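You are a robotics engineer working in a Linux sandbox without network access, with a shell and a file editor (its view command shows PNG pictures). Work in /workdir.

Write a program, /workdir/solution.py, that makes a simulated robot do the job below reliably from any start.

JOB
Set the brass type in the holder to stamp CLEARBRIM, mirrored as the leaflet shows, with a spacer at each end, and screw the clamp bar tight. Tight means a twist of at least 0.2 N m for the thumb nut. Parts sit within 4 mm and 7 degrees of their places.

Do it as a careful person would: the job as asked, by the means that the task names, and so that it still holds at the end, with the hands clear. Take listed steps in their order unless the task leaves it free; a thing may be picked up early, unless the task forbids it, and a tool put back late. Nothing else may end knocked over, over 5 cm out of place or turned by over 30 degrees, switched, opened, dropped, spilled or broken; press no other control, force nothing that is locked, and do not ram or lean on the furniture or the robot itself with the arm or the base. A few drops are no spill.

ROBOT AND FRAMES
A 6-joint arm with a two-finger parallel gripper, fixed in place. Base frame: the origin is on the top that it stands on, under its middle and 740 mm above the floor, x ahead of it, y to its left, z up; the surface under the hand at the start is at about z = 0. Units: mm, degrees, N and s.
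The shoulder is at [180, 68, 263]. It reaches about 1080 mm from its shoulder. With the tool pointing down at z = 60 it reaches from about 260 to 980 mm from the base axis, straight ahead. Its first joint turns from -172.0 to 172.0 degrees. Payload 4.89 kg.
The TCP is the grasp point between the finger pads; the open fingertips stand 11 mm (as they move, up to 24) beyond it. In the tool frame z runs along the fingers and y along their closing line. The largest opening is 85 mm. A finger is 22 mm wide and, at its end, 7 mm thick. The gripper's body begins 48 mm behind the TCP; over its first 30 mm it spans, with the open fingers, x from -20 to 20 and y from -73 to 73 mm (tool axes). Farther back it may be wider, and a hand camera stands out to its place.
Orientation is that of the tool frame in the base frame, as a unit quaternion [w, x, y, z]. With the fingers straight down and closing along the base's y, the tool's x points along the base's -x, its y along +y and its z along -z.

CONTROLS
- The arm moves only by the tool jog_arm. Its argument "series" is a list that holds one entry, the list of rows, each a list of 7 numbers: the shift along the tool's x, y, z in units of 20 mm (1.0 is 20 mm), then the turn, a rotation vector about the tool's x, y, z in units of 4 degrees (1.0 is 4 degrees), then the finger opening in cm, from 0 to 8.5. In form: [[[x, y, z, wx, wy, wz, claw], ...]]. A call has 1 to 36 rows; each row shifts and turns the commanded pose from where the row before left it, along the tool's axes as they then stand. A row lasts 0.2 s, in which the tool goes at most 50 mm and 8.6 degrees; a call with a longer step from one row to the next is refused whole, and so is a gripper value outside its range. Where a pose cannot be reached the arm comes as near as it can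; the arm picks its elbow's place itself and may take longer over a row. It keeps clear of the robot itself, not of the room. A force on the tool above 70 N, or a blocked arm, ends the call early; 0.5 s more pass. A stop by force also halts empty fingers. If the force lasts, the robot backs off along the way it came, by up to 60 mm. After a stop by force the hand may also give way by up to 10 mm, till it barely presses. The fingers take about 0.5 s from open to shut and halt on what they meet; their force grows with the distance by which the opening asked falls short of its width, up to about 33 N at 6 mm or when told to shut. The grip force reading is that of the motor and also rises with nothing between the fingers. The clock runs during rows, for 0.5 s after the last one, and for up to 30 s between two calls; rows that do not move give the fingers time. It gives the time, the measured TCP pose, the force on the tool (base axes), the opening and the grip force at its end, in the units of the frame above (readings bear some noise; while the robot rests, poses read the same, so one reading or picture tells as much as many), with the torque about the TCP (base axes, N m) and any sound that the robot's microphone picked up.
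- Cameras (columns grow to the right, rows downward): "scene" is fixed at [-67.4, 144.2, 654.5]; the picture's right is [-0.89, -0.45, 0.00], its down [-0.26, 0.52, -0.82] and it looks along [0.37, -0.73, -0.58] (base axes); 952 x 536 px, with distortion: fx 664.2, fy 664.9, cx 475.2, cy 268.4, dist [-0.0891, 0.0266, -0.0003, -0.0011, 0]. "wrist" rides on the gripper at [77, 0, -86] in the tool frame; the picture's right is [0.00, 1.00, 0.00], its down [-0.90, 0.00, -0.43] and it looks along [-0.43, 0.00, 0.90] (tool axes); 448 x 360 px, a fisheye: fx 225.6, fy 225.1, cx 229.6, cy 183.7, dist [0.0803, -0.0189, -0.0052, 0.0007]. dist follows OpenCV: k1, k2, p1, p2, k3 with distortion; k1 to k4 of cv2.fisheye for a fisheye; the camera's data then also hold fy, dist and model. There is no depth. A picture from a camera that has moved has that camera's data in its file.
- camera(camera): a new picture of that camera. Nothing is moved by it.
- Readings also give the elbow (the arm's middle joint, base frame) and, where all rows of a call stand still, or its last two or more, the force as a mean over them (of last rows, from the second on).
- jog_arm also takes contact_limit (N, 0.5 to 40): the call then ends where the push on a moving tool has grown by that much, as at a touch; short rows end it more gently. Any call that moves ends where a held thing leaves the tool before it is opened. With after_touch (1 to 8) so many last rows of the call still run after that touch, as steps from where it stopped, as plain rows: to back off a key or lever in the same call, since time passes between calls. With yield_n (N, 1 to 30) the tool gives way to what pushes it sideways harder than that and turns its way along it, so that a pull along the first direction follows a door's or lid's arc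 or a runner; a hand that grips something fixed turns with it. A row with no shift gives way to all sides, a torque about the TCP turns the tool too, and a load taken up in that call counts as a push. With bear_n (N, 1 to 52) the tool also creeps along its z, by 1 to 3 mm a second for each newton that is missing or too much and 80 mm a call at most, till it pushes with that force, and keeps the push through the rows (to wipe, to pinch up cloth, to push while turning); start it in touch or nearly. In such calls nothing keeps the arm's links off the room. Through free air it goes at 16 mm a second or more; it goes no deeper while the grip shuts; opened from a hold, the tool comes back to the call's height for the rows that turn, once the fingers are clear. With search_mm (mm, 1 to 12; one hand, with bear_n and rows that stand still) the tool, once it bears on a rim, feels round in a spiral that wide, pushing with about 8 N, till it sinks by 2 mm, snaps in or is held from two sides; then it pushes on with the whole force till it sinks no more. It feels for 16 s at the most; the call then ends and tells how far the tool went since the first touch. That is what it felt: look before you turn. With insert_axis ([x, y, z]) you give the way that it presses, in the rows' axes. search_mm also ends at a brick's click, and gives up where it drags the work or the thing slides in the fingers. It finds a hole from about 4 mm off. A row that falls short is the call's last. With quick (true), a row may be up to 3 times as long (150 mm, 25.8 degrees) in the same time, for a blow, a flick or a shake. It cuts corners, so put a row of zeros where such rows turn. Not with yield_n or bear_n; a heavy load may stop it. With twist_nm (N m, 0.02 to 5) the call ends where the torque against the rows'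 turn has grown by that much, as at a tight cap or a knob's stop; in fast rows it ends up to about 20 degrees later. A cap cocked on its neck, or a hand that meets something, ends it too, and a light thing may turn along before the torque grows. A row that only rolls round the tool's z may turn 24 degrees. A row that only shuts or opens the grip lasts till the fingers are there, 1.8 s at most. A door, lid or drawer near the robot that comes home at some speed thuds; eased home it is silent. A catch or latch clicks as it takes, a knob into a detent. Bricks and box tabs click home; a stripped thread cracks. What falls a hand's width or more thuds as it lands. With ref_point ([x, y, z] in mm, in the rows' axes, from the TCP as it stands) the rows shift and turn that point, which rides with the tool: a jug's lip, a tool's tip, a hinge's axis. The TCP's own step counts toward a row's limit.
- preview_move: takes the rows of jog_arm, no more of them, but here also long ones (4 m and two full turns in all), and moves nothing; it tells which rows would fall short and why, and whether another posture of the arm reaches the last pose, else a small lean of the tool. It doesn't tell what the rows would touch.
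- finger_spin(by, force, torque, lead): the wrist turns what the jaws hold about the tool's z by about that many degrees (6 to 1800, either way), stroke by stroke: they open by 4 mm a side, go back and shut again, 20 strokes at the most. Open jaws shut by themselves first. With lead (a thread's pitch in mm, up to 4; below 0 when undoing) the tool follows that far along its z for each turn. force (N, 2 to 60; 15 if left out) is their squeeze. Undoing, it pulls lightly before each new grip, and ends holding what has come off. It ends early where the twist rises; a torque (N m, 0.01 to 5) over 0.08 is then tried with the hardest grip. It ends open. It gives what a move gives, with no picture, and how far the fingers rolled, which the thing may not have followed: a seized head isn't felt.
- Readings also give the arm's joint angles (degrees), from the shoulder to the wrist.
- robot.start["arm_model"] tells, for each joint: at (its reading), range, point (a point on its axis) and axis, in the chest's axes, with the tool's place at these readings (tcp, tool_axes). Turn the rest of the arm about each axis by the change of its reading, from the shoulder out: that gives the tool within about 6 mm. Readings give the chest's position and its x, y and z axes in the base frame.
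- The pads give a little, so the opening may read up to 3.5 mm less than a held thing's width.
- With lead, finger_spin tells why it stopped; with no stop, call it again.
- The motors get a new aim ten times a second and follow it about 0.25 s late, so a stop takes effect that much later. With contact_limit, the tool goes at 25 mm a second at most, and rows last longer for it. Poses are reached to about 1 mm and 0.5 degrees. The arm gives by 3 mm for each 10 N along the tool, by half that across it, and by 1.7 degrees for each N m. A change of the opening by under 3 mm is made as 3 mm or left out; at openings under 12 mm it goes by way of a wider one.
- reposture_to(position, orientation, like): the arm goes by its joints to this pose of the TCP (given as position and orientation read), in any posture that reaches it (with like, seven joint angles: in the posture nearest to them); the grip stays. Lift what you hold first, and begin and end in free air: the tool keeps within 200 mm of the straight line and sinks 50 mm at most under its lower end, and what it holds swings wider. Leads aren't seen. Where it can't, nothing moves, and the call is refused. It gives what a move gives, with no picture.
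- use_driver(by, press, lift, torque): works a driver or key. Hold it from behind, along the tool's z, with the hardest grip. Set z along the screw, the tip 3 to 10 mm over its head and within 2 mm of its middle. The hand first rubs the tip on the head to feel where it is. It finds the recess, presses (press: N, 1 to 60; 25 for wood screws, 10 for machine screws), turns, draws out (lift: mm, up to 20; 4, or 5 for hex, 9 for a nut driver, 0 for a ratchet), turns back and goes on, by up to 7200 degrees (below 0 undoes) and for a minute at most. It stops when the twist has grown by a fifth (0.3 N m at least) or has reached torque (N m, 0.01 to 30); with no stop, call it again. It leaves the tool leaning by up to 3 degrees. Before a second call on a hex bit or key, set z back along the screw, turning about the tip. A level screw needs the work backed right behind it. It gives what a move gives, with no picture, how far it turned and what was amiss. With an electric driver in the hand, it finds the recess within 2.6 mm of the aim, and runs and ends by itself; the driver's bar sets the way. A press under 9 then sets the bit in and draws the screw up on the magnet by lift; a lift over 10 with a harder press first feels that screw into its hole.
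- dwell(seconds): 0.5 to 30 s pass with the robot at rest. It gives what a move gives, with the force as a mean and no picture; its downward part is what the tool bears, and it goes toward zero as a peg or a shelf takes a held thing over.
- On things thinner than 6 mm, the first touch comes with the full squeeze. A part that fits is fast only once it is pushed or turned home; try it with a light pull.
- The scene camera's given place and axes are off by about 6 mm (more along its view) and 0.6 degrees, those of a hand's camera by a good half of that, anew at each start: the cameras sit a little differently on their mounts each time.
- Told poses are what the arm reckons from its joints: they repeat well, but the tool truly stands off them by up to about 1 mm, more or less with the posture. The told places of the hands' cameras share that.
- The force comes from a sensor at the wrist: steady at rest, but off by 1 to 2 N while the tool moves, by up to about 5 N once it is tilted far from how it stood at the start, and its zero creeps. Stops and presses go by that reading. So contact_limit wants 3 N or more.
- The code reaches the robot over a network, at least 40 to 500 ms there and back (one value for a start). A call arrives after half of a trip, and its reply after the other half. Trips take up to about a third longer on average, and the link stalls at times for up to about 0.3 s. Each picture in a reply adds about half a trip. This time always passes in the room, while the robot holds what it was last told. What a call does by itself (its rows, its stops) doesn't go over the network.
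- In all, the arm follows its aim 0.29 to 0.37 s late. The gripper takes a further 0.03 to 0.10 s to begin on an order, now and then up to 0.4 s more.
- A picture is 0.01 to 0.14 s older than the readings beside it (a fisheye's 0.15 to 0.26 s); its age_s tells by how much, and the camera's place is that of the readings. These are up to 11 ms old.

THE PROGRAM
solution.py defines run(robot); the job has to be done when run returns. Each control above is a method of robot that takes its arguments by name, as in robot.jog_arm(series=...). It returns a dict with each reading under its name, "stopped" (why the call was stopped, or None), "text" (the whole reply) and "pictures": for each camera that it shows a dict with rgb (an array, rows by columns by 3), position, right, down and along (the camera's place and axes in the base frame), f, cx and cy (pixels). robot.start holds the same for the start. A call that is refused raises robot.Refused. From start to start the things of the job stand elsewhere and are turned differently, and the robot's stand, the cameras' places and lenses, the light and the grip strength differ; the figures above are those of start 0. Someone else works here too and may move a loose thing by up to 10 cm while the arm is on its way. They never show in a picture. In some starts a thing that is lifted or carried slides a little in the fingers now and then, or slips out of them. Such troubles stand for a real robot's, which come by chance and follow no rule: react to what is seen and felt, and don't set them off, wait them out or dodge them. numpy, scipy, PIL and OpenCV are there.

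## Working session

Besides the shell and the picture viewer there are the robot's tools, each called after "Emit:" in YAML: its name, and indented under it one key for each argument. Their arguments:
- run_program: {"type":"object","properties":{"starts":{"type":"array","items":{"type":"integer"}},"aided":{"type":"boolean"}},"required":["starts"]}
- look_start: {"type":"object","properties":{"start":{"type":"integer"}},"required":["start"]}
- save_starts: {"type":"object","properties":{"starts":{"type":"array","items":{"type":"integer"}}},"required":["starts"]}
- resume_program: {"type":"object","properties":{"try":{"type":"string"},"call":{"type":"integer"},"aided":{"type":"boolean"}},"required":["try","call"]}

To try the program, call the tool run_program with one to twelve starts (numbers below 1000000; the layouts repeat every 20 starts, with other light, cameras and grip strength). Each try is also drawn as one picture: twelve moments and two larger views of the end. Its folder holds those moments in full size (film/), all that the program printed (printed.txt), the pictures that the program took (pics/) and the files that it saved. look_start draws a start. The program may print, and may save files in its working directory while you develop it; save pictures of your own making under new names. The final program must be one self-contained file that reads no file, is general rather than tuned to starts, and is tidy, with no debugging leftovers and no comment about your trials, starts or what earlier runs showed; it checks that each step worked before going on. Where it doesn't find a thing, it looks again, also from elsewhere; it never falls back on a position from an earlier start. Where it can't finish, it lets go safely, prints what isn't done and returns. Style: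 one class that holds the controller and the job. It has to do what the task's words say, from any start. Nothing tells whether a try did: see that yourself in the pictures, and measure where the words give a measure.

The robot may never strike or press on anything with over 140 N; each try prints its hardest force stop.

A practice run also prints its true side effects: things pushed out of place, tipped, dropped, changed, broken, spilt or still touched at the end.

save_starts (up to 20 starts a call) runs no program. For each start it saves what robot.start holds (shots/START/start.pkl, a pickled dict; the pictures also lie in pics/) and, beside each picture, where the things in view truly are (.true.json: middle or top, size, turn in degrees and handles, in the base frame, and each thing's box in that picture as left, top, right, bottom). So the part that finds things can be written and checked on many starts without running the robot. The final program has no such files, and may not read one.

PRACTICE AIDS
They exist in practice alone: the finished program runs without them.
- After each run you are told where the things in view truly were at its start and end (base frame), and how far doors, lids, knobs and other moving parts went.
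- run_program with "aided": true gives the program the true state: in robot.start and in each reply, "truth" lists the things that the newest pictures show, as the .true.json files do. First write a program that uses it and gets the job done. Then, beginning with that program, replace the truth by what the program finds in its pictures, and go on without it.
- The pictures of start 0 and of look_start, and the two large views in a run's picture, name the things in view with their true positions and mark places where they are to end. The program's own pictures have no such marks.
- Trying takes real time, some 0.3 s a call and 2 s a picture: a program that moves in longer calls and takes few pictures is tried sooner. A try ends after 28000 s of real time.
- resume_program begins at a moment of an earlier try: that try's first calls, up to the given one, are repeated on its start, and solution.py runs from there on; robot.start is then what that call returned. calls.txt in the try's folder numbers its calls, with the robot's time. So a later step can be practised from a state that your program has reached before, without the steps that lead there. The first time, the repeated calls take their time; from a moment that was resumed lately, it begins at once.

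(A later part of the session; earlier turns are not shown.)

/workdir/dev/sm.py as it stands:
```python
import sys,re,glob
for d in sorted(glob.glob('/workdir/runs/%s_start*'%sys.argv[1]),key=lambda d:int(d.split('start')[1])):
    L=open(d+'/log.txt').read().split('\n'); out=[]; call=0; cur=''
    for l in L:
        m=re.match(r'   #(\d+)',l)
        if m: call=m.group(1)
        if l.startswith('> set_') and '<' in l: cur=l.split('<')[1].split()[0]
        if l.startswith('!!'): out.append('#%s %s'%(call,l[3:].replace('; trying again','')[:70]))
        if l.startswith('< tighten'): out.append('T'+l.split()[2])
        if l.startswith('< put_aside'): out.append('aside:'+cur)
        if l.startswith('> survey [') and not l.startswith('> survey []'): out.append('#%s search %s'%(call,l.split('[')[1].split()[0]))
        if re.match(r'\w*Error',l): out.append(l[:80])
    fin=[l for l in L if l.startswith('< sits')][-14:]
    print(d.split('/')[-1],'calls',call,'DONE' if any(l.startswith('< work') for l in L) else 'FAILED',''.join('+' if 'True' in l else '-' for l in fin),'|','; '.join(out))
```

Emit:
run_program:
  starts: [0,1,2,3,5,6]

```text
start 0: the program ran to its end; ended at 1156 s after 637 calls; force stops 0; side effects: ft nut1 is still touched; picture: runs/018_start0/film.png
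truly, at the start (base frame, mm): end spacer middle [331.0, -318.0, 10.0], turned -61.0 degrees; letter c type middle [159.0, -766.0, 12.0], turned -169.0 degrees; letter l type middle [124.0, -412.0, 12.0], turned 54.0 degrees; letter e type middle [238.0, -400.0, 12.0], turned 73.0 degrees; letter a type middle [316.0, -453.0, 12.0], turned -104.0 degrees; letter r type middle [123.0, -676.0, 12.0], turned -77.0 degrees; letter b type middle [126.0, -577.0, 12.0], turned -30.0 degrees; letter r type middle [162.0, -877.0, 12.0], turned -149.0 degrees; letter i type middle [150.0, -481.0, 12.0], turned -74.0 degrees; letter m type middle [159.0, -631.0, 12.0], turned -93.0 degrees; end spacer middle [253.0, -792.0, 10.0], turned -39.0 degrees; clamp bar middle [54.0, -659.0, 6.0], turned -98.0 degrees; thumb nut middle [306.0, -877.0, 7.0], turned 108.0 degrees; thumb nut middle [305.0, -271.0, 7.0], turned 20.0 degrees; leaflet middle [522.0, -421.0, 133.0], turned -98.0 degrees; letter p type middle [135.0, -513.0, 12.0], turned -94.0 degrees
truly, at the end (base frame, mm): end spacer middle [240.0, -516.0, 28.0], turned -90.0 degrees; letter c type middle [240.0, -670.0, 30.0], turned -90.0 degrees; letter l type middle [240.0, -653.0, 30.0], turned -90.0 degrees; letter e type middle [240.0, -638.0, 30.0], turned -90.0 degrees; letter a type middle [240.0, -620.0, 30.0], turned -90.0 degrees; letter r type middle [240.0, -602.0, 30.0], turned -90.0 degrees; letter b type middle [240.0, -584.0, 30.0], turned -90.0 degrees; letter r type middle [240.0, -567.0, 30.0], turned -90.0 degrees; letter i type middle [240.0, -553.0, 30.0], turned -90.0 degrees; letter m type middle [240.0, -535.0, 30.0], turned -90.0 degrees; end spacer middle [240.0, -687.0, 28.0], turned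 90.0 degrees; clamp bar middle [216.0, -600.0, 20.0], turned -90.0 degrees; thumb nut middle [216.0, -729.0, 32.0], turned -11.0 degrees; thumb nut middle [219.0, -728.0, 45.0], turned -25.0 degrees; letter t type middle [195.0, -825.0, 12.0], turned -90.0 degrees; letter p type middle [135.0, -513.0, 12.0], turned -94.0 degrees
the fingers did not get round the spacer; trying again
the L does not sit in its place; trying again
the spacer slid in the fingers; trying again
the spacer slid in the fingers; trying again
the nut is not tight; trying again
the nut did not go onto the stud; trying again
the nut did not go onto the stud; trying again
the nut did not go onto the stud; trying again
the nut did not go onto the stud; trying again
the nut did not go onto the stud; trying again
the nut did not go onto the stud; trying again
n.py", line 1216, in g
    r = f(self, *a, **k)
  File "solution.py", line 1099, in start_nut
    raise RuntimeError("the nut did not go onto the stud")
RuntimeError: the nut did not go onto the stud

start 1: the program ran to its end; ended at 1207 s after 657 calls; force stops 0; side effects: ft nut1 is still touched; picture: runs/018_start1/film.png
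truly, at the start (base frame, mm): end spacer middle [686.0, -334.0, 10.0], turned -68.0 degrees; letter c type middle [369.0, -152.0, 12.0], turned 143.0 degrees; letter l type middle [738.0, -127.0, 12.0], turned -64.0 degrees; letter e type middle [743.0, -238.0, 12.0], turned -156.0 degrees; letter a type middle [796.0, -346.0, 12.0], turned -165.0 degrees; letter r type middle [472.0, -164.0, 12.0], turned 162.0 degrees; letter b type middle [509.0, -119.0, 12.0], turned -82.0 degrees; letter r type middle [423.0, -139.0, 12.0], turned 154.0 degrees; letter i type middle [751.0, -183.0, 12.0], turned 150.0 degrees; letter m type middle [531.0, -162.0, 12.0], turned 166.0 degrees; end spacer middle [290.0, -228.0, 10.0], turned 88.0 degrees; clamp bar middle [535.0, -38.0, 6.0], turned 171.0 degrees; thumb nut middle [256.0, -355.0, 7.0], turned -70.0 degrees; thumb nut middle [900.0, -337.0, 7.0], turned -174.0 degrees; proof card middle [320.0, -459.0, 72.0], turned -180.0 degrees; letter t type middle [325.0, -195.0, 12.0], turned -180.0 degrees
truly, at the end (base frame, mm): end spacer middle [634.0, -240.0, 28.0], turned 0.0 degrees; letter c type middle [480.0, -240.0, 30.0], turned 180.0 degrees; letter l type middle [497.0, -240.0, 30.0], turned 180.0 degrees; letter e type middle [512.0, -240.0, 30.0], turned 180.0 degrees; letter a type middle [530.0, -240.0, 30.0], turned 180.0 degrees; letter r type middle [549.0, -240.0, 30.0], turned 180.0 degrees; letter b type middle [566.0, -240.0, 30.0], turned 180.0 degrees; letter r type middle [583.0, -240.0, 30.0], turned 180.0 degrees; letter i type middle [597.0, -240.0, 30.0], turned 180.0 degrees; letter m type middle [615.0, -240.0, 30.0], turned 180.0 degrees; end spacer middle [463.0, -240.0, 28.0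], turned -180.0 degrees; clamp bar middle [550.0, -216.0, 20.0], turned -180.0 degrees; thumb nut middle [421.0, -216.0, 32.0], turned 49.0 degrees; thumb nut middle [421.0, -219.0, 46.0], turned -23.0 degrees; letter t type middle [325.0, -195.0, 12.0], turned -180.0 degrees; letter p type middle [637.0, -135.0, 12.0], turned 176.0 degrees
the spacer slid in the fingers; trying again
the fingers did not get round the R; trying again
the B was not picked up; trying again
the nut is not tight; trying again
the nut did not go onto the stud; trying again
the nut did not go onto the stud; trying again
the nut did not go onto the stud; trying again
the nut did not go onto the stud; trying again
the nut did not go onto the stud; trying again
the nut did not go onto the stud; trying again
n.py", line 1216, in g
    r = f(self, *a, **k)
  File "solution.py", line 1099, in start_nut
    raise RuntimeError("the nut did not go onto the stud")
RuntimeError: the nut did not go onto the stud

start 2: the program ran to its end; ended at 1398 s after 933 calls; force stops 0; side effects: none; picture: runs/018_start2/film.png
truly, at the start (base frame, mm): end spacer middle [772.0, -153.0, 10.0], turned -104.0 degrees; letter c type middle [586.0, -169.0, 12.0], turned -134.0 degrees; letter l type middle [733.0, -128.0, 12.0], turned 90.0 degrees; letter e type middle [708.0, -359.0, 12.0], turned -178.0 degrees; letter a type middle [795.0, -301.0, 12.0], turned -114.0 degrees; letter r type middle [535.0, -129.0, 12.0], turned 149.0 degrees; letter b type middle [637.0, -174.0, 12.0], turned -162.0 degrees; letter r type middle [452.0, -160.0, 12.0], turned -7.0 degrees; letter i type middle [754.0, -286.0, 12.0], turned 157.0 degrees; letter m type middle [580.0, -92.0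, 12.0], turned -29.0 degrees; end spacer middle [297.0, -336.0, 10.0], turned 49.0 degrees; clamp bar middle [706.0, 10.0, 6.0], turned 18.0 degrees; thumb nut middle [377.0, -310.0, 7.0], turned -1.0 degrees; thumb nut middle [840.0, -110.0, 7.0], turned 152.0 degrees; letter t type middle [375.0, -195.0, 12.0], turned -180.0 degrees; proof card middle [370.0, -459.0, 72.0], turned -180.0 degrees
truly, at the end (base frame, mm): end spacer middle [772.0, -153.0, 10.0], turned -104.0 degrees; letter c type middle [530.0, -240.0, 30.0], turned 180.0 degrees; letter l type middle [547.0, -240.0, 30.0], turned 180.0 degrees; letter e type middle [562.0, -240.0, 30.0], turned 180.0 degrees; letter a type middle [580.0, -240.0, 30.0], turned 180.0 degrees; letter r type middle [599.0, -240.0, 30.0], turned 180.0 degrees; letter b type middle [616.0, -240.0, 30.0], turned 180.0 degrees; letter r type middle [540.0, -203.0, 26.0], turned -87.0 degrees; letter i type middle [754.0, -286.0, 12.0], turned 157.0 degrees; letter m type middle [580.0, -92.0, 12.0], turned -29.0 degrees; end spacer middle [513.0, -240.0, 28.0], turned 180.0 degrees; clamp bar middle [706.0, 10.0, 6.0], turned 18.0 degrees; thumb nut middle [377.0, -310.0, 7.0], turned -1.0 degrees; thumb nut middle [840.0, -110.0, 7.0], turned 152.0 degrees; letter p type middle [687.0, -135.0, 12.0], turned 176.0 degrees; letter t type middle [375.0, -195.0, 12.0], turned -180.0 degrees
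the A slipped in the fingers; trying again
the R slipped in the fingers; trying again
the R was not picked up; trying again
the R was not picked up; trying again
the R was not picked up; trying again
the R was not picked up; trying again
the R was not picked up; trying again
the R was not picked up; trying again
^^
  File "solution.py", line 1216, in g
    r = f(self, *a, **k)
  File "solution.py", line 912, in take
    raise RuntimeError(f"the {kind} was not picked up")
RuntimeError: the R was not picked up

start 3: the program ran to its end; ended at 1257 s after 759 calls; force stops 0; side effects: ft nut1 is still touched; picture: runs/018_start3/film.png
truly, at the start (base frame, mm): end spacer middle [556.0, -765.0, 10.0], turned 173.0 degrees; letter c type middle [233.0, -408.0, 12.0], turned 162.0 degrees; letter l type middle [417.0, -736.0, 12.0], turned -64.0 degrees; letter e type middle [321.0, -755.0, 12.0], turned 125.0 degrees; letter a type middle [345.0, -837.0, 12.0], turned 21.0 degrees; letter r type middle [322.0, -485.0, 12.0], turned 30.0 degrees; letter b type middle [263.0, -484.0, 12.0], turned 159.0 degrees; letter r type middle [208.0, -455.0, 12.0], turned 73.0 degrees; letter i type middle [288.0, -780.0, 12.0], turned -76.0 degrees; letter m type middle [300.0, -527.0, 12.0], turned 145.0 degrees; end spacer middle [65.0, -528.0, 10.0], turned 169.0 degrees; clamp bar middle [388.0, -377.0, 6.0], turned 142.0 degrees; thumb nut middle [178.0, -280.0, 7.0], turned -58.0 degrees; thumb nut middle [533.0, -645.0, 7.0], turned -79.0 degrees; letter t type middle [127.0, -403.0, 12.0], turned 135.0 degrees; letter p type middle [390.0, -581.0, 12.0], turned 131.0 degrees
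truly, at the end (base frame, mm): end spacer middle [314.0, -654.0, 28.0], turned 135.0 degrees; letter c type middle [205.0, -545.0, 30.0], turned 135.0 degrees; letter l type middle [217.0, -556.0, 30.0], turned 135.0 degrees; letter e type middle [228.0, -567.0, 30.0], turned 135.0 degrees; letter a type middle [240.0, -580.0, 30.0], turned 135.0 degrees; letter r type middle [253.0, -593.0, 30.0], turned 135.0 degrees; letter b type middle [265.0, -605.0, 30.0], turned 135.0 degrees; letter r type middle [277.0, -617.0, 30.0], turned 135.0 degrees; letter i type middle [288.0, -628.0, 30.0], turned -45.0 degrees; letter m type middle [300.0, -640.0, 30.0], turned 135.0 degrees; end spacer middle [193.0, -533.0, 28.0], turned -45.0 degrees; clamp bar middle [272.0, -577.0, 20.0], turned 135.0 degrees; thumb nut middle [181.0, -486.0, 33.0], turned -10.0 degrees; thumb nut middle [178.0, -487.0, 46.0], turned -22.0 degrees; letter t type middle [127.0, -403.0, 12.0], turned 135.0 degrees; letter p type middle [390.0, -581.0, 12.0], turned 131.0 degrees
the spacer slid in the fingers; trying again
the nut was not picked up; trying again
the nut is not tight; trying again
the nut did not go onto the stud; trying again
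the nut did not go onto the stud; trying again
the nut did not go onto the stud; trying again
the nut did not go onto the stud; trying again
the nut did not go onto the stud; trying again
n.py", line 1216, in g
    r = f(self, *a, **k)
  File "solution.py", line 1099, in start_nut
    raise RuntimeError("the nut did not go onto the stud")
RuntimeError: the nut did not go onto the stud

start 5: the program ran to its end; ended at 788 s after 462 calls; force stops 0; side effects: ft quad0 is still touched; picture: runs/018_start5/film.png
truly, at the start (base frame, mm): end spacer middle [760.0, -327.0, 10.0], turned 177.0 degrees; letter c type middle [457.0, -90.0, 12.0], turned -107.0 degrees; letter l type middle [779.0, -60.0, 12.0], turned 159.0 degrees; letter e type middle [837.0, -227.0, 12.0], turned -13.0 degrees; letter a type middle [845.0, -324.0, 12.0], turned -58.0 degrees; letter r type middle [506.0, -139.0, 12.0], turned -169.0 degrees; letter b type middle [624.0, -159.0, 12.0], turned -166.0 degrees; letter r type middle [422.0, -174.0, 12.0], turned 154.0 degrees; letter i type middle [738.0, -163.0, 12.0], turned 5.0 degrees; letter m type middle [569.0, -175.0, 12.0], turned -173.0 degrees; end spacer middle [348.0, -113.0, 10.0], turned -155.0 degrees; clamp bar middle [595.0, 25.0, 6.0], turned 130.0 degrees; thumb nut middle [374.0, -274.0, 7.0], turned -80.0 degrees; thumb nut middle [900.0, -186.0, 7.0], turned 40.0 degrees; letter t type middle [375.0, -195.0, 12.0], turned -180.0 degrees; letter p type middle [687.0, -135.0, 12.0], turned 176.0 degrees
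truly, at the end (base frame, mm): end spacer middle [689.0, -239.0, 56.0], turned 179.0 degrees; letter c type middle [530.0, -240.0, 30.0], turned -180.0 degrees; letter l type middle [547.0, -240.0, 30.0], turned -180.0 degrees; letter e type middle [562.0, -240.0, 30.0], turned -180.0 degrees; letter a type middle [580.0, -240.0, 30.0], turned -180.0 degrees; letter r type middle [599.0, -240.0, 30.0], turned -180.0 degrees; letter b type middle [616.0, -240.0, 30.0], turned -180.0 degrees; letter r type middle [633.0, -240.0, 30.0], turned -180.0 degrees; letter i type middle [647.0, -240.0, 30.0], turned -180.0 degrees; letter m type middle [665.0, -240.0, 30.0], turned -180.0 degrees; end spacer middle [513.0, -240.0, 28.0], turned 0.0 degrees; clamp bar middle [642.0, 76.0, 6.0], turned 131.0 degrees; thumb nut middle [374.0, -274.0, 7.0], turned -80.0 degrees; thumb nut middle [900.0, -186.0, 7.0], turned 40.0 degrees; letter p type middle [687.0, -135.0, 12.0], turned 176.0 degrees; leaflet middle [766.0, -485.0, 133.0], turned 177.0 degrees
the spacer slid in the fingers; trying again
the spacer slid in the fingers; trying again
the spacer slid in the fingers; trying again
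the spacer slid in the fingers; trying again
the spacer slid in the fingers; trying again
the spacer slid in the fingers; trying again
the spacer slid in the fingers; trying again
py", line 1216, in g
    r = f(self, *a, **k)
  File "solution.py", line 991, in set_piece
    raise RuntimeError(f"the {place.kind} slid in the fingers")
RuntimeError: the spacer slid in the fingers

start 6: the program ran to its end; ended at 726 s after 481 calls; force stops 0; side effects: none; picture: runs/018_start6/film.png
truly, at the start (base frame, mm): end spacer middle [544.0, -749.0, 10.0], turned 68.0 degrees; letter c type middle [191.0, -385.0, 12.0], turned -80.0 degrees; letter l type middle [423.0, -761.0, 12.0], turned -16.0 degrees; letter e type middle [284.0, -800.0, 12.0], turned -93.0 degrees; letter a type middle [389.0, -888.0, 12.0], turned -98.0 degrees; letter r type middle [281.0, -473.0, 12.0], turned 131.0 degrees; letter b type middle [371.0, -531.0, 12.0], turned -92.0 degrees; letter r type middle [149.0, -320.0, 12.0], turned 54.0 degrees; letter i type middle [453.0, -701.0, 12.0], turned -83.0 degrees; letter m type middle [304.0, -518.0, 12.0], turned -57.0 degrees; end spacer middle [72.0, -347.0, 10.0], turned -49.0 degrees; clamp bar middle [397.0, -415.0, 6.0], turned -26.0 degrees; thumb nut middle [259.0, -749.0, 7.0], turned -19.0 degrees; thumb nut middle [436.0, -603.0, 7.0], turned -11.0 degrees; letter p type middle [390.0, -581.0, 12.0], turned 131.0 degrees
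truly, at the end (base frame, mm): end spacer middle [544.0, -749.0, 10.0], turned 68.0 degrees; letter c type middle [205.0, -545.0, 30.0], turned 135.0 degrees; letter l type middle [433.0, -724.0, 11.0], turned -16.0 degrees; letter e type middle [284.0, -800.0, 12.0], turned -93.0 degrees; letter a type middle [389.0, -888.0, 12.0], turned -98.0 degrees; letter b type middle [371.0, -531.0, 12.0], turned -92.0 degrees; letter i type middle [453.0, -700.0, 12.0], turned -88.0 degrees; end spacer middle [193.0, -533.0, 28.0], turned 135.0 degrees; clamp bar middle [397.0, -415.0, 6.0], turned -26.0 degrees; thumb nut middle [259.0, -749.0, 7.0], turned -19.0 degrees; thumb nut middle [436.0, -603.0, 7.0], turned -11.0 degrees; letter p type middle [390.0, -581.0, 12.0], turned 131.0 degrees
the L slipped in the fingers; trying again
no loose L was found; trying again
no loose L was found; trying again
no loose L was found; trying again
no loose L was found; trying again
no loose L was found; trying again
no loose L was found; trying again
ear[:3])
  File "solution.py", line 1216, in g
    r = f(self, *a, **k)
  File "solution.py", line 836, in find
    raise RuntimeError(f"no loose {kind} was found")
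RuntimeError: no loose L was found
```

```bash
cd /workdir; python3 dev/sm.py 018
```

```text
018_start0 calls 637 FAILED ++++++++++++++ | #73 the fingers did not get round the spacer; #152 the L does not sit in its place; #153 search L; #365 the spacer slid in the fingers; aside:spacer; #386 the spacer slid in the fingers; aside:spacer; T0.16; #499 the nut is not tight; #517 the nut did not go onto the stud; aside:nut; #541 the nut did not go onto the stud; aside:nut; #565 the nut did not go onto the stud; aside:nut; #589 the nut did not go onto the stud; aside:nut; #613 the nut did not go onto the stud; aside:nut; #637 the nut did not go onto the stud; RuntimeError: the nut did not go onto the stud; #637 n.py", line 1216, in g; RuntimeError: the nut did not go onto the stud
018_start1 calls 657 FAILED ++++++++++++++ | #77 the spacer slid in the fingers; aside:spacer; #209 the fingers did not get round the R; #237 search B; #246 search B; #255 search B; #264 search B; #273 search B; #282 search B; #291 search B; #300 search B; #309 search B; #318 the B was not picked up; T0.14; #519 the nut is not tight; #537 the nut did not go onto the stud; aside:nut; #561 the nut did not go onto the stud; aside:nut; #585 the nut did not go onto the stud; aside:nut; #609 the nut did not go onto the stud; aside:nut; #633 the nut did not go onto the stud; aside:nut; #657 the nut did not go onto the stud; RuntimeError: the nut did not go onto the stud; #657 n.py", line 1216, in g; RuntimeError: the nut did not go onto the stud
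018_start2 calls 933 FAILED +++++++ | #174 the A slipped in the fingers; #177 search A; #265 the R slipped in the fingers; #268 search R; #279 search R; #290 search R; #301 search R; #312 search R; #323 search R; #334 search R; #345 search R; #356 search R; #367 search R; #378 the R was not picked up; #379 search R; #390 search R; #401 search R; #412 search R; #423 search R; #434 search R; #445 search R; #456 search R; #467 search R; #478 search R; #489 the R was not picked up; #490 search R; #501 search R; #512 search R; #523 search R; #534 search R; #545 search R; #556 search R; #567 search R; #578 search R; #589 search R; #600 the R was not picked up; #601 search R; #612 search R; #623 search R; #634 search R; #645 search R; #656 search R; #667 search R; #678 search R; #689 search R; #700 search R; #711 the R was not picked up; #712 search R; #723 search R; #734 search R; #745 search R; #756 search R; #767 search R; #778 search R; #789 search R; #800 search R; #811 search R; #822 the R was not picked up; #823 search R; #834 search R; #845 search R; #856 search R; #867 search R; #878 search R; #889 search R; #900 search R; #911 search R; #922 search R; #933 the R was not picked up; RuntimeError: the R was not picked up; #933 ^^; RuntimeError: the R was not picked up
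018_start3 calls 759 FAILED ++++++++++++++ | #259 search I; #272 search I; #285 search I; #298 search I; #311 search I; #380 the spacer slid in the fingers; aside:spacer; #457 search nut; #466 search nut; #475 search nut; #484 search nut; #493 search nut; #502 search nut; #511 search nut; #520 search nut; #529 the nut was not picked up; #530 search nut; #544 search nut; T0.05; #591 the nut is not tight; #592 search nut; #634 search nut; #643 search nut; #663 the nut did not go onto the stud; aside:nut; #687 the nut did not go onto the stud; aside:nut; #711 the nut did not go onto the stud; aside:nut; #735 the nut did not go onto the stud; aside:nut; #759 the nut did not go onto the stud; RuntimeError: the nut did not go onto the stud; #759 n.py", line 1216, in g; RuntimeError: the nut did not go onto the stud
018_start5 calls 462 FAILED ++++++++++ | #98 search C; #107 search C; #336 the spacer slid in the fingers; aside:spacer; #357 the spacer slid in the fingers; aside:spacer; #378 the spacer slid in the fingers; aside:spacer; #399 the spacer slid in the fingers; aside:spacer; #420 the spacer slid in the fingers; aside:spacer; #441 the spacer slid in the fingers; aside:spacer; #462 the spacer slid in the fingers; RuntimeError: the spacer slid in the fingers; #462 py", line 1216, in g; RuntimeError: the spacer slid in the fingers
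018_start6 calls 481 FAILED ++ | aside:spacer; #150 the L slipped in the fingers; #153 search L; #200 search L; #246 no loose L was found; #247 search L; #293 no loose L was found; #294 search L; #340 no loose L was found; #341 search L; #387 no loose L was found; #388 search L; #434 no loose L was found; #435 search L; #481 no loose L was found; RuntimeError: no loose L was found; #481 ear[:3]); RuntimeError: no loose L was found
```

```bash
cd /workdir/dev && wc -l p*.py wrap.py && cat p1_head.py
```

```text
  354 p1_head.py
  195 p2_scan.py
  248 p3_arm.py
  387 p4_job.py
   48 wrap.py
 1232 total
"""Sets the brass type for a word in the hot foil holder and screws the clamp bar down.

Units are mm, degrees and N. A pose is [x, y, z of the foot, yaw] in the base frame.
The holder's own x runs to the right as seen from its open front, its y towards its back wall.
"""
import functools
import itertools
import math
from types import SimpleNamespace as Record

import cv2
import numpy as np
from scipy.ndimage import map_coordinates, maximum_filter
from scipy.optimize import least_squares
from scipy.spatial.transform import Rotation

WORD = "CLEARBRIM"

# Holder, in its own frame.
PLATE_HALF, PLATE_TOP = (169.5, 41.6), 14.0
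SLOT_END, SLOT_BACK, SLOT_FRONT, SLOT_FLOOR = 94.7, 20.1, -1.8, 17.8
WALL_END, WALL_BACK, WALL_TOP = 107.0, 32.2, 27.0
STUD_X, STUD_Y, STUD_TOP = 128.8, -15.0, 38.0
THREAD = 6.2
TIGHT = 0.2

# Width, depth and height of the loose things.
TYPE_WIDTH = dict(A=20, B=17, C=18, E=16, I=12, L=15, M=23, P=16, R=17, T=19)
SIZE = {letter: (width, 21.0, 23.0) for letter, width in TYPE_WIDTH.items()}
SIZE.update(spacer=(16.0, 21.0, 19.0), nut=(25.6, 25.6, 13.0), bar=(297.0, 26.0, 12.0))
SYMMETRY = dict.fromkeys(TYPE_WIDTH, 360) | dict(I=180, spacer=180, bar=180, nut=15)
CARD_SLOPE = 0.43

# Hand and arm. The "tip" is the point between the ends of the nearly shut fingers.
TIP, FINGER_HALF = 24.0, 11.0
LENS_AT = np.array([77.0, 0.0, -85.0])
WRIST_RANGE = 168.0
HOVER, CARRY = 55.0, 46.0
UP = np.array([0.0, 0.0, 1.0])

SCAN_STEP = 1.2
NEAR, ANY, FAR = -1, 0, 1


def arc(x, y, rx, ry, start, end, steps=8):
    angles = np.radians(np.linspace(start, end, steps + 1))
    return list(zip(x + rx * np.cos(angles), y + ry * np.sin(angles)))


def bowl(stem, reach, top, bottom, rx):
    """The belly of a mirrored B, P or R."""
    return [(stem, top), *arc(reach + rx, (top + bottom) / 2, rx, (top - bottom) / 2, 90, 270), (stem, bottom)]


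# Centre lines of the mirrored letters, as they stand in the holder.
STROKES = {
    "A": [[(-7.4, -8.3), (-0.45, 7), (0.45, 7), (7.4, -8.3)], [(-4.5, -2.9), (4.5, -2.9)]],
    "B": [[(5.5, -7), *bowl(5.5, -4.5, 7, 0.3, 4.1)], bowl(5.5, -5.5, 0.3, -7, 4.1)],
    "C": [arc(-0.8, 0, 6.8, 7, -149, 149, 16)],
    "E": [[(-6.6, 7), (5, 7), (5, -7), (-6.6, -7)], [(5, 0), (-4.6, 0)]],
    "I": [[(0, -8.6), (0, 8.6)]],
    "L": [[(4.5, 8.6), (4.5, -7), (-6.1, -7)]],
    "M": [[(-8.4, -8.6), (-8.4, 7.1), (-7.6, 7.1), (0, -3.4), (7.6, 7.1), (8.4, 7.1), (8.4, -8.6)]],
    "P": [[(4.8, -8.6), *bowl(4.8, -4.9, 7, -1.1, 4.1)]],
    "R": [[(5.5, -8.6), *bowl(5.5, -5.4, 7, -0.6, 4.5)], [(0.3, -0.6), (-6.5, -7.9)]],
    "T": [[(-7.8, 7), (7.8, 7)], [(0, 7), (0, -8.6)]],
}


# ---------------------------------------------------------------- geometry

def wrap(angle, period=360.0):
    return (angle + period / 2) % period - period / 2


def spin(yaw):
    c, s = math.cos(math.radians(yaw)), math.sin(math.radians(yaw))
    return np.array([[c, -s, 0.0], [s, c, 0.0], [0.0, 0.0, 1.0]])


def turn(degrees):
    """Matrix of a rotation vector."""
    return Rotation.from_rotvec(degrees, degrees=True).as_matrix()


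def turn_between(first, second):
    """Rotation vector that leads from the first axes to the second, in the first ones."""
    return Rotation.from_matrix(first.T @ second).as_rotvec(degrees=True)


def pointing_down(yaw):
    """Tool axes with the fingers down and the camera on the side of the given yaw."""
    return spin(yaw) @ np.diag([1.0, -1.0, -1.0])


def yaw_of(axes):
    return math.degrees(math.atan2(axes[0, 1], -axes[1, 1]))


def to_base(pose, points):
    return np.asarray(points, float) @ spin(pose[3]).T + pose[:3]


def to_local(pose, points):
    return (np.asarray(points, float) - pose[:3]) @ spin(pose[3])


def grid(half_x, half_y, step, z=0.0):
    """Level points around the origin, with x along the columns and y along the rows."""
    nx, ny = int(half_x / step), int(half_y / step)
    x, y = np.meshgrid(np.arange(-nx, nx + 1) * step, np.arange(-ny, ny + 1) * step)
    return np.stack([x, y, np.full(x.shape, float(z))], -1)


def within(points, half_x, y_from, y_to):
    return (abs(points[..., 0]) <= half_x) & (points[..., 1] >= y_from) & (points[..., 1] <= y_to)


# ---------------------------------------------------------------- cameras

def read_picture(picture):
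    left, _, right = np.linalg.svd(np.array([picture["right"], picture["down"], picture["along"]], float).T)
    return Record(rgb=np.asarray(picture["rgb"], np.float32), origin=np.array(picture["position"], float),
                  axes=left @ right, focal=np.array([picture["f"], picture.get("fy", picture["f"])]),
                  centre=np.array([picture["cx"], picture["cy"]]), dist=np.array(picture.get("dist", [0.0] * 5)),
                  fisheye=picture.get("model") == "fisheye", tip=None)


def changed(record, **fields):
    return Record(**{**vars(record), **fields})


def remounted(view, mount):
    """The view with its camera shifted and turned along its own axes."""
    return changed(view, origin=view.origin + view.axes @ mount[:3], axes=view.axes @ turn(mount[3:]))


def project(view, points):
    q = (points - view.origin) @ view.axes
    k = view.dist
    if view.fisheye:
        radius = np.hypot(q[..., 0], q[..., 1]) + 1e-9
        angle = np.arctan2(radius, q[..., 2])
        s = angle ** 2
        flat = q[..., :2] * (angle * (1 + s * (k[0] + s * (k[1] + s * (k[2] + s * k[3])))) / radius)[..., None]
    else:
        x, y = np.moveaxis(np.clip(q[..., :2] / np.maximum(q[..., 2:], 1.0), -1.3, 1.3), -1, 0)
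        s = x * x + y * y
        gain = 1 + s * (k[0] + s * (k[1] + s * k[4]))
        flat = np.stack([x * gain + 2 * k[2] * x * y + k[3] * (s + 2 * x * x),
                         y * gain + 2 * k[3] * x * y + k[2] * (s + 2 * y * y)], -1)
    return flat * view.focal + view.centre


def in_sight(view, points):
    """Which points lie in the picture and are not hidden by the hand."""
    pixels = project(view, points)
    seen = (pixels > 3).all(-1) & (pixels < np.array(view.rgb.shape[1::-1]) - 4).all(-1)
    if view.tip is None:
        return seen
    lens = (view.origin - view.tip) @ view.tool
    ray = (points - view.origin) @ view.tool
    inward = np.maximum(-ray[..., 0], 1e-6)
    last = np.minimum(np.minimum((lens[0] + FINGER_HALF) / inward, (1.5 - lens[2]) / np.maximum(ray[..., 2], 1e-6)), 1)
    fingers = (lens[0] - last * inward < FINGER_HALF + 1.5) & (abs(lens[1] + last * ray[..., 1]) > view.gap / 2 - 1)
    inside = np.linalg.norm((pixels - view.centre) / view.focal, axis=-1) < 1.1
    return seen & inside & ~fingers & (inward < 1.5 * ray[..., 2])


def colours_at(view, pixels):
    rows_columns = [pixels[..., 1], pixels[..., 0]]
    return np.stack([map_coordinates(view.rgb[..., c], rows_columns, order=1, mode="nearest") for c in range(3)], -1)


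def tones(view, points):
    """Brightness, redness and blueness at the points, as logarithms relative to the green bench."""
    logs = np.log(colours_at(view, project(view, points)) + 8)
    logs -= bench_colour(view)
    return logs.mean(-1), logs[..., 0] - logs[..., 1], logs[..., 2] - logs[..., 1]


def bench_colour(view):
    logs = np.log(view.rgb[::4, ::4].reshape(-1, 3) + 8)
    green = logs[:, 1] - logs[:, [0, 2]].max(1)
    return np.median(logs[green >= np.percentile(green, 85)], 0)


# ---------------------------------------------------------------- outlines

def line(start, end, count, side=ANY):
    """Points on an edge, each with its direction; the body lies to the left of it.

    A NEAR edge counts only where the body's side at it faces the camera, a FAR one only where it does not.
    """
    start, end = np.array(start, float), np.array(end, float)
    along = (end - start) / np.linalg.norm(end - start)
    return [[*(start + (end - start) * (i + 0.5) / count), *along, side] for i in range(count)]


def circle(x, y, z, radius, count, side=ANY):
    return [[x + radius * math.cos(a), y + radius * math.sin(a), z, -math.sin(a), math.cos(a), 0, side]
            for a in np.arange(count) * 2 * math.pi / count]


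def rectangle(half_x, half_y, z, count_x, count_y, side=ANY):
    x, y = half_x - 1.5, half_y - 1.5
    return (line((-x, -half_y, z), (x, -half_y, z), count_x, side)
            + line((half_x, -y, z), (half_x, y, z), count_y, side)
            + line((x, half_y, z), (-x, half_y, z), count_x, side)
            + line((-half_x, y, z), (-half_x, -y, z), count_y, side))


def holder_outline():
    (x, y), plate, wall = PLATE_HALF, PLATE_TOP - 0.35, WALL_TOP - 0.6
    rows = line((-x, -y, plate), (x, -y, plate), 28, FAR)
    rows += line((WALL_END - 4, WALL_BACK, wall), (4 - WALL_END, WALL_BACK, wall), 20, FAR)
    rows += line((-90, SLOT_BACK + 0.35, wall), (90, SLOT_BACK + 0.35, wall), 20)
    rows += line((-85, SLOT_FRONT, SLOT_FLOOR - 1.4), (85, SLOT_FRONT, SLOT_FLOOR - 1.4), 16)
    for end in (-1, 1):
        rows += line((end * x, -end * (y - 4), plate), (end * x, end * (y - 4), plate), 10, FAR)
        rows += line((end * 143 + 22, y, plate), (end * 143 - 22, y, plate), 6, FAR)
        rows += line((end * WALL_END, 15 - 13 * end, wall), (end * WALL_END, 15 + 13 * end, wall), 8, FAR)
        rows += line((end * (SLOT_END + 0.5), 2, wall), (end * (SLOT_END + 0.5), 17, wall), 8)
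        for screw_y in (-31, 31):
            rows += circle(end * 159.7, screw_y, PLATE_TOP + 0.7, 4.4, 12)
    return rows


OUTLINE = {
    "holder": np.array(holder_outline()),
    "bar": np.array(rectangle(148.4, 12.9, 11.8, 50, 8, FAR) + rectangle(148.4, 12.9, 0.2, 50, 8, NEAR)
                    + circle(-STUD_X, 0, 12, 3.6, 16) + circle(STUD_X, 0, 12, 3.6, 16)),
    "nut": np.array(circle(0, 0, 13, 12.6, 32) + circle(0, 0, 0.2, 12.6, 32, NEAR) + circle(0, 0, 13, 3.1, 12)),
    "spacer": np.array(rectangle(8, 10.5, 19, 8, 10)),
}


def visible_outline(view, outline, pose):
    """The outline's points that the view shows, their pixels, and the directions along and across the edge there."""
    points, along = to_base(pose, outline[:, :3]), outline[:, 3:6] @ spin(pose[3]).T
    side = np.where(((view.origin - points) * np.cross(along, UP)).sum(1) > 0, NEAR, FAR)
    usable = in_sight(view, points) & ((outline[:, 6] == ANY) | (outline[:, 6] == side))
    pixels = project(view, points[usable])
    tangent = project(view, points[usable] + 0.5 * along[usable]) - pixels
    tangent /= np.linalg.norm(tangent, axis=1, keepdims=True)
    return outline[usable, :3], pixels, tangent, tangent[:, ::-1] * [-1, 1]


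def align(view, outline, pose, span, turns=(0,)):
    """The pose, shifted by up to span and turned, at which the outline lies best on edges."""
    points, _, _, normal = visible_outline(view, outline, pose)
    shifts, merits = grid(span, span, 0.8).reshape(-1, 3), []
    for yaw in turns:
        pixels = project(view, to_base(np.add(pose, [0, 0, 0, yaw]), points) + shifts[:, None])
        slope = np.linalg.norm(colours_at(view, pixels + normal) - colours_at(view, pixels - normal), axis=-1)
        merits.append((slope / (slope + 25)).sum(1))
    best_turn, best_shift = np.unravel_index(np.argmax(merits), np.shape(merits))
    return np.add(pose, [*shifts[best_shift], turns[best_turn]])


def find_edges(view, outline, pose, reach):
    """Looks for the outline's edges up to reach pixels from where the pose puts them."""
    points, pixels, tangent, normal = visible_outline(view, outline, pose)
    steps = np.arange(-reach - 0.75, reach + 0.76, 0.25)
    across = pixels[:, None] + normal[:, None] * steps[:, None]
    profile = sum(colours_at(view, across + k * tangent[:, None]) for k in (-0.8, 0, 0.8)) / 3
    slope = np.linalg.norm(profile[:, 6:] - profile[:, :-6], axis=-1)
    steps, rows = steps[3:-3], np.arange(len(pixels))
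    peaks = (slope[:, 1:-1] >= slope[:, :-2]) & (slope[:, 1:-1] > slope[:, 2:])
    merit = peaks * slope[:, 1:-1] * np.exp(-(steps[1:-1] / reach) ** 2)
    best = merit.argmax(1) + 1
    before, top, after = (slope[rows, best + k] for k in (-1, 0, 1))
    offset = steps[best] + np.clip(0.125 * (after - before) / (2 * top - before - after + 1e-9), -0.25, 0.25)
    found = peaks.any(1) & (top > 5 + 0.05 * profile.mean((1, 2)))
    return Record(points=points[found], pixels=(pixels + normal * offset[:, None])[found],
                  normal=normal[found], sought=len(pixels))


def edge_errors(view, edges, pose):
    return ((project(view, to_base(pose, edges.points)) - edges.pixels) * edges.normal).sum(1)


def agreement(errors, edges):
    """The share of the edge points sought that lie where the fit puts them."""
    return np.sum(abs(errors) < 0.7) / max(sum(found.sought for found in edges), 12)


def fit_outline(views, outline, pose, reaches=(4, 2.5, 1.5), z_play=0.01):
    """Moves the pose onto the edges in the views; also gives their agreement with it."""
    first = np.array(pose, float)
    for reach in reaches:
        edges = [find_edges(view, outline, pose, reach) for view in views]
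        anchor = np.array([*pose[:2], first[2], pose[3]])

        def errors(step):
            misses = [edge_errors(view, found, anchor + step) for view, found in zip(views, edges)]
            return np.concatenate([*misses, step * [0.02, 0.02, 0, 0.02], np.full(16, 0.2 * step[2] / z_play)])

        result = least_squares(errors, np.zeros(4), loss="cauchy", f_scale=0.25 * reach, max_nfev=20)
        pose = anchor + result.x
    return pose, agreement(result.fun[:-20], edges)


# ---------------------------------------------------------------- searching

def holder_pattern(step):
    points = grid(PLATE_HALF[0] + 20, PLATE_HALF[1] + 20, step)
    plate = within(points, PLATE_HALF[0], -PLATE_HALF[1], PLATE_HALF[1])
    dark = 0.45 * within(points, WALL_END, SLOT_FRONT, WALL_BACK) + 0.55 * within(points, SLOT_END, SLOT_FRONT, SLOT_BACK)
    return np.dstack([plate, dark]).astype(np.float32)


def holder_features(view, points):
    light, red, blue = tones(view, points)
    grey = np.clip(np.minimum(red, blue) / 0.18, 0, 1)
    around = cv2.GaussianBlur(light * grey, None, 7) / (cv2.GaussianBlur(grey, None, 7) + 0.05)
    return np.dstack([grey, grey * np.clip(1.5 * (around - light) + 0.2, 0, 1)])


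def bar_pattern(step):
    return within(grid(170, 30, step), 148.5, -13, 13).astype(np.float32)


def bar_features(view, points):
    _, red, blue = tones(view, points)
    return np.clip((blue - red - 0.2) / 0.4, 0, 1)[..., None]


def search_pattern(view, features, pattern, middle, radius, step, yaws):
    """Best match of a pattern in the view as seen from above, at the height of middle: (score, pose)."""
    points = grid(radius, radius, step) + middle
    image = (features(view, points) * in_sight(view, points)[..., None]).astype(np.float32)
    half, best = (len(points) - 1) / 2, (-1.0, None)
    for yaw in yaws:
        turned = cv2.warpAffine(image, cv2.getRotationMatrix2D((half, half), yaw, 1), image.shape[:2])
        turned += np.indices(turned.shape).sum(0) % 2 * np.float32(0.1)
        _, score, _, corner = cv2.minMaxLoc(cv2.matchTemplate(turned, pattern, cv2.TM_CCOEFF_NORMED))
        if score > best[0]:
            at = (np.array(corner) + (np.array(pattern.shape[1::-1]) - 1) / 2 - half) * step
            best = score, np.array([*to_base([*middle, yaw], [*at, 0])[:2], 0.0, yaw])
    return best


def search_holder(view, middle, radius, step, yaws):
    return search_pattern(view, holder_features, holder_pattern(step), [*middle[:2], SLOT_FLOOR], radius, step, yaws)


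def search_bar(view, holder):
    def before_cards(view, points):
        return bar_features(view, points) * (to_local(holder, points)[..., 1:2] < 120)

    middle = to_base(holder, [0, -120, 10])
    score, pose = search_pattern(view, before_cards, bar_pattern(3), middle, 400, 3, range(0, 180, 3))
    return score, pose + holder[2] * np.array([0, 0, 1, 0])
```

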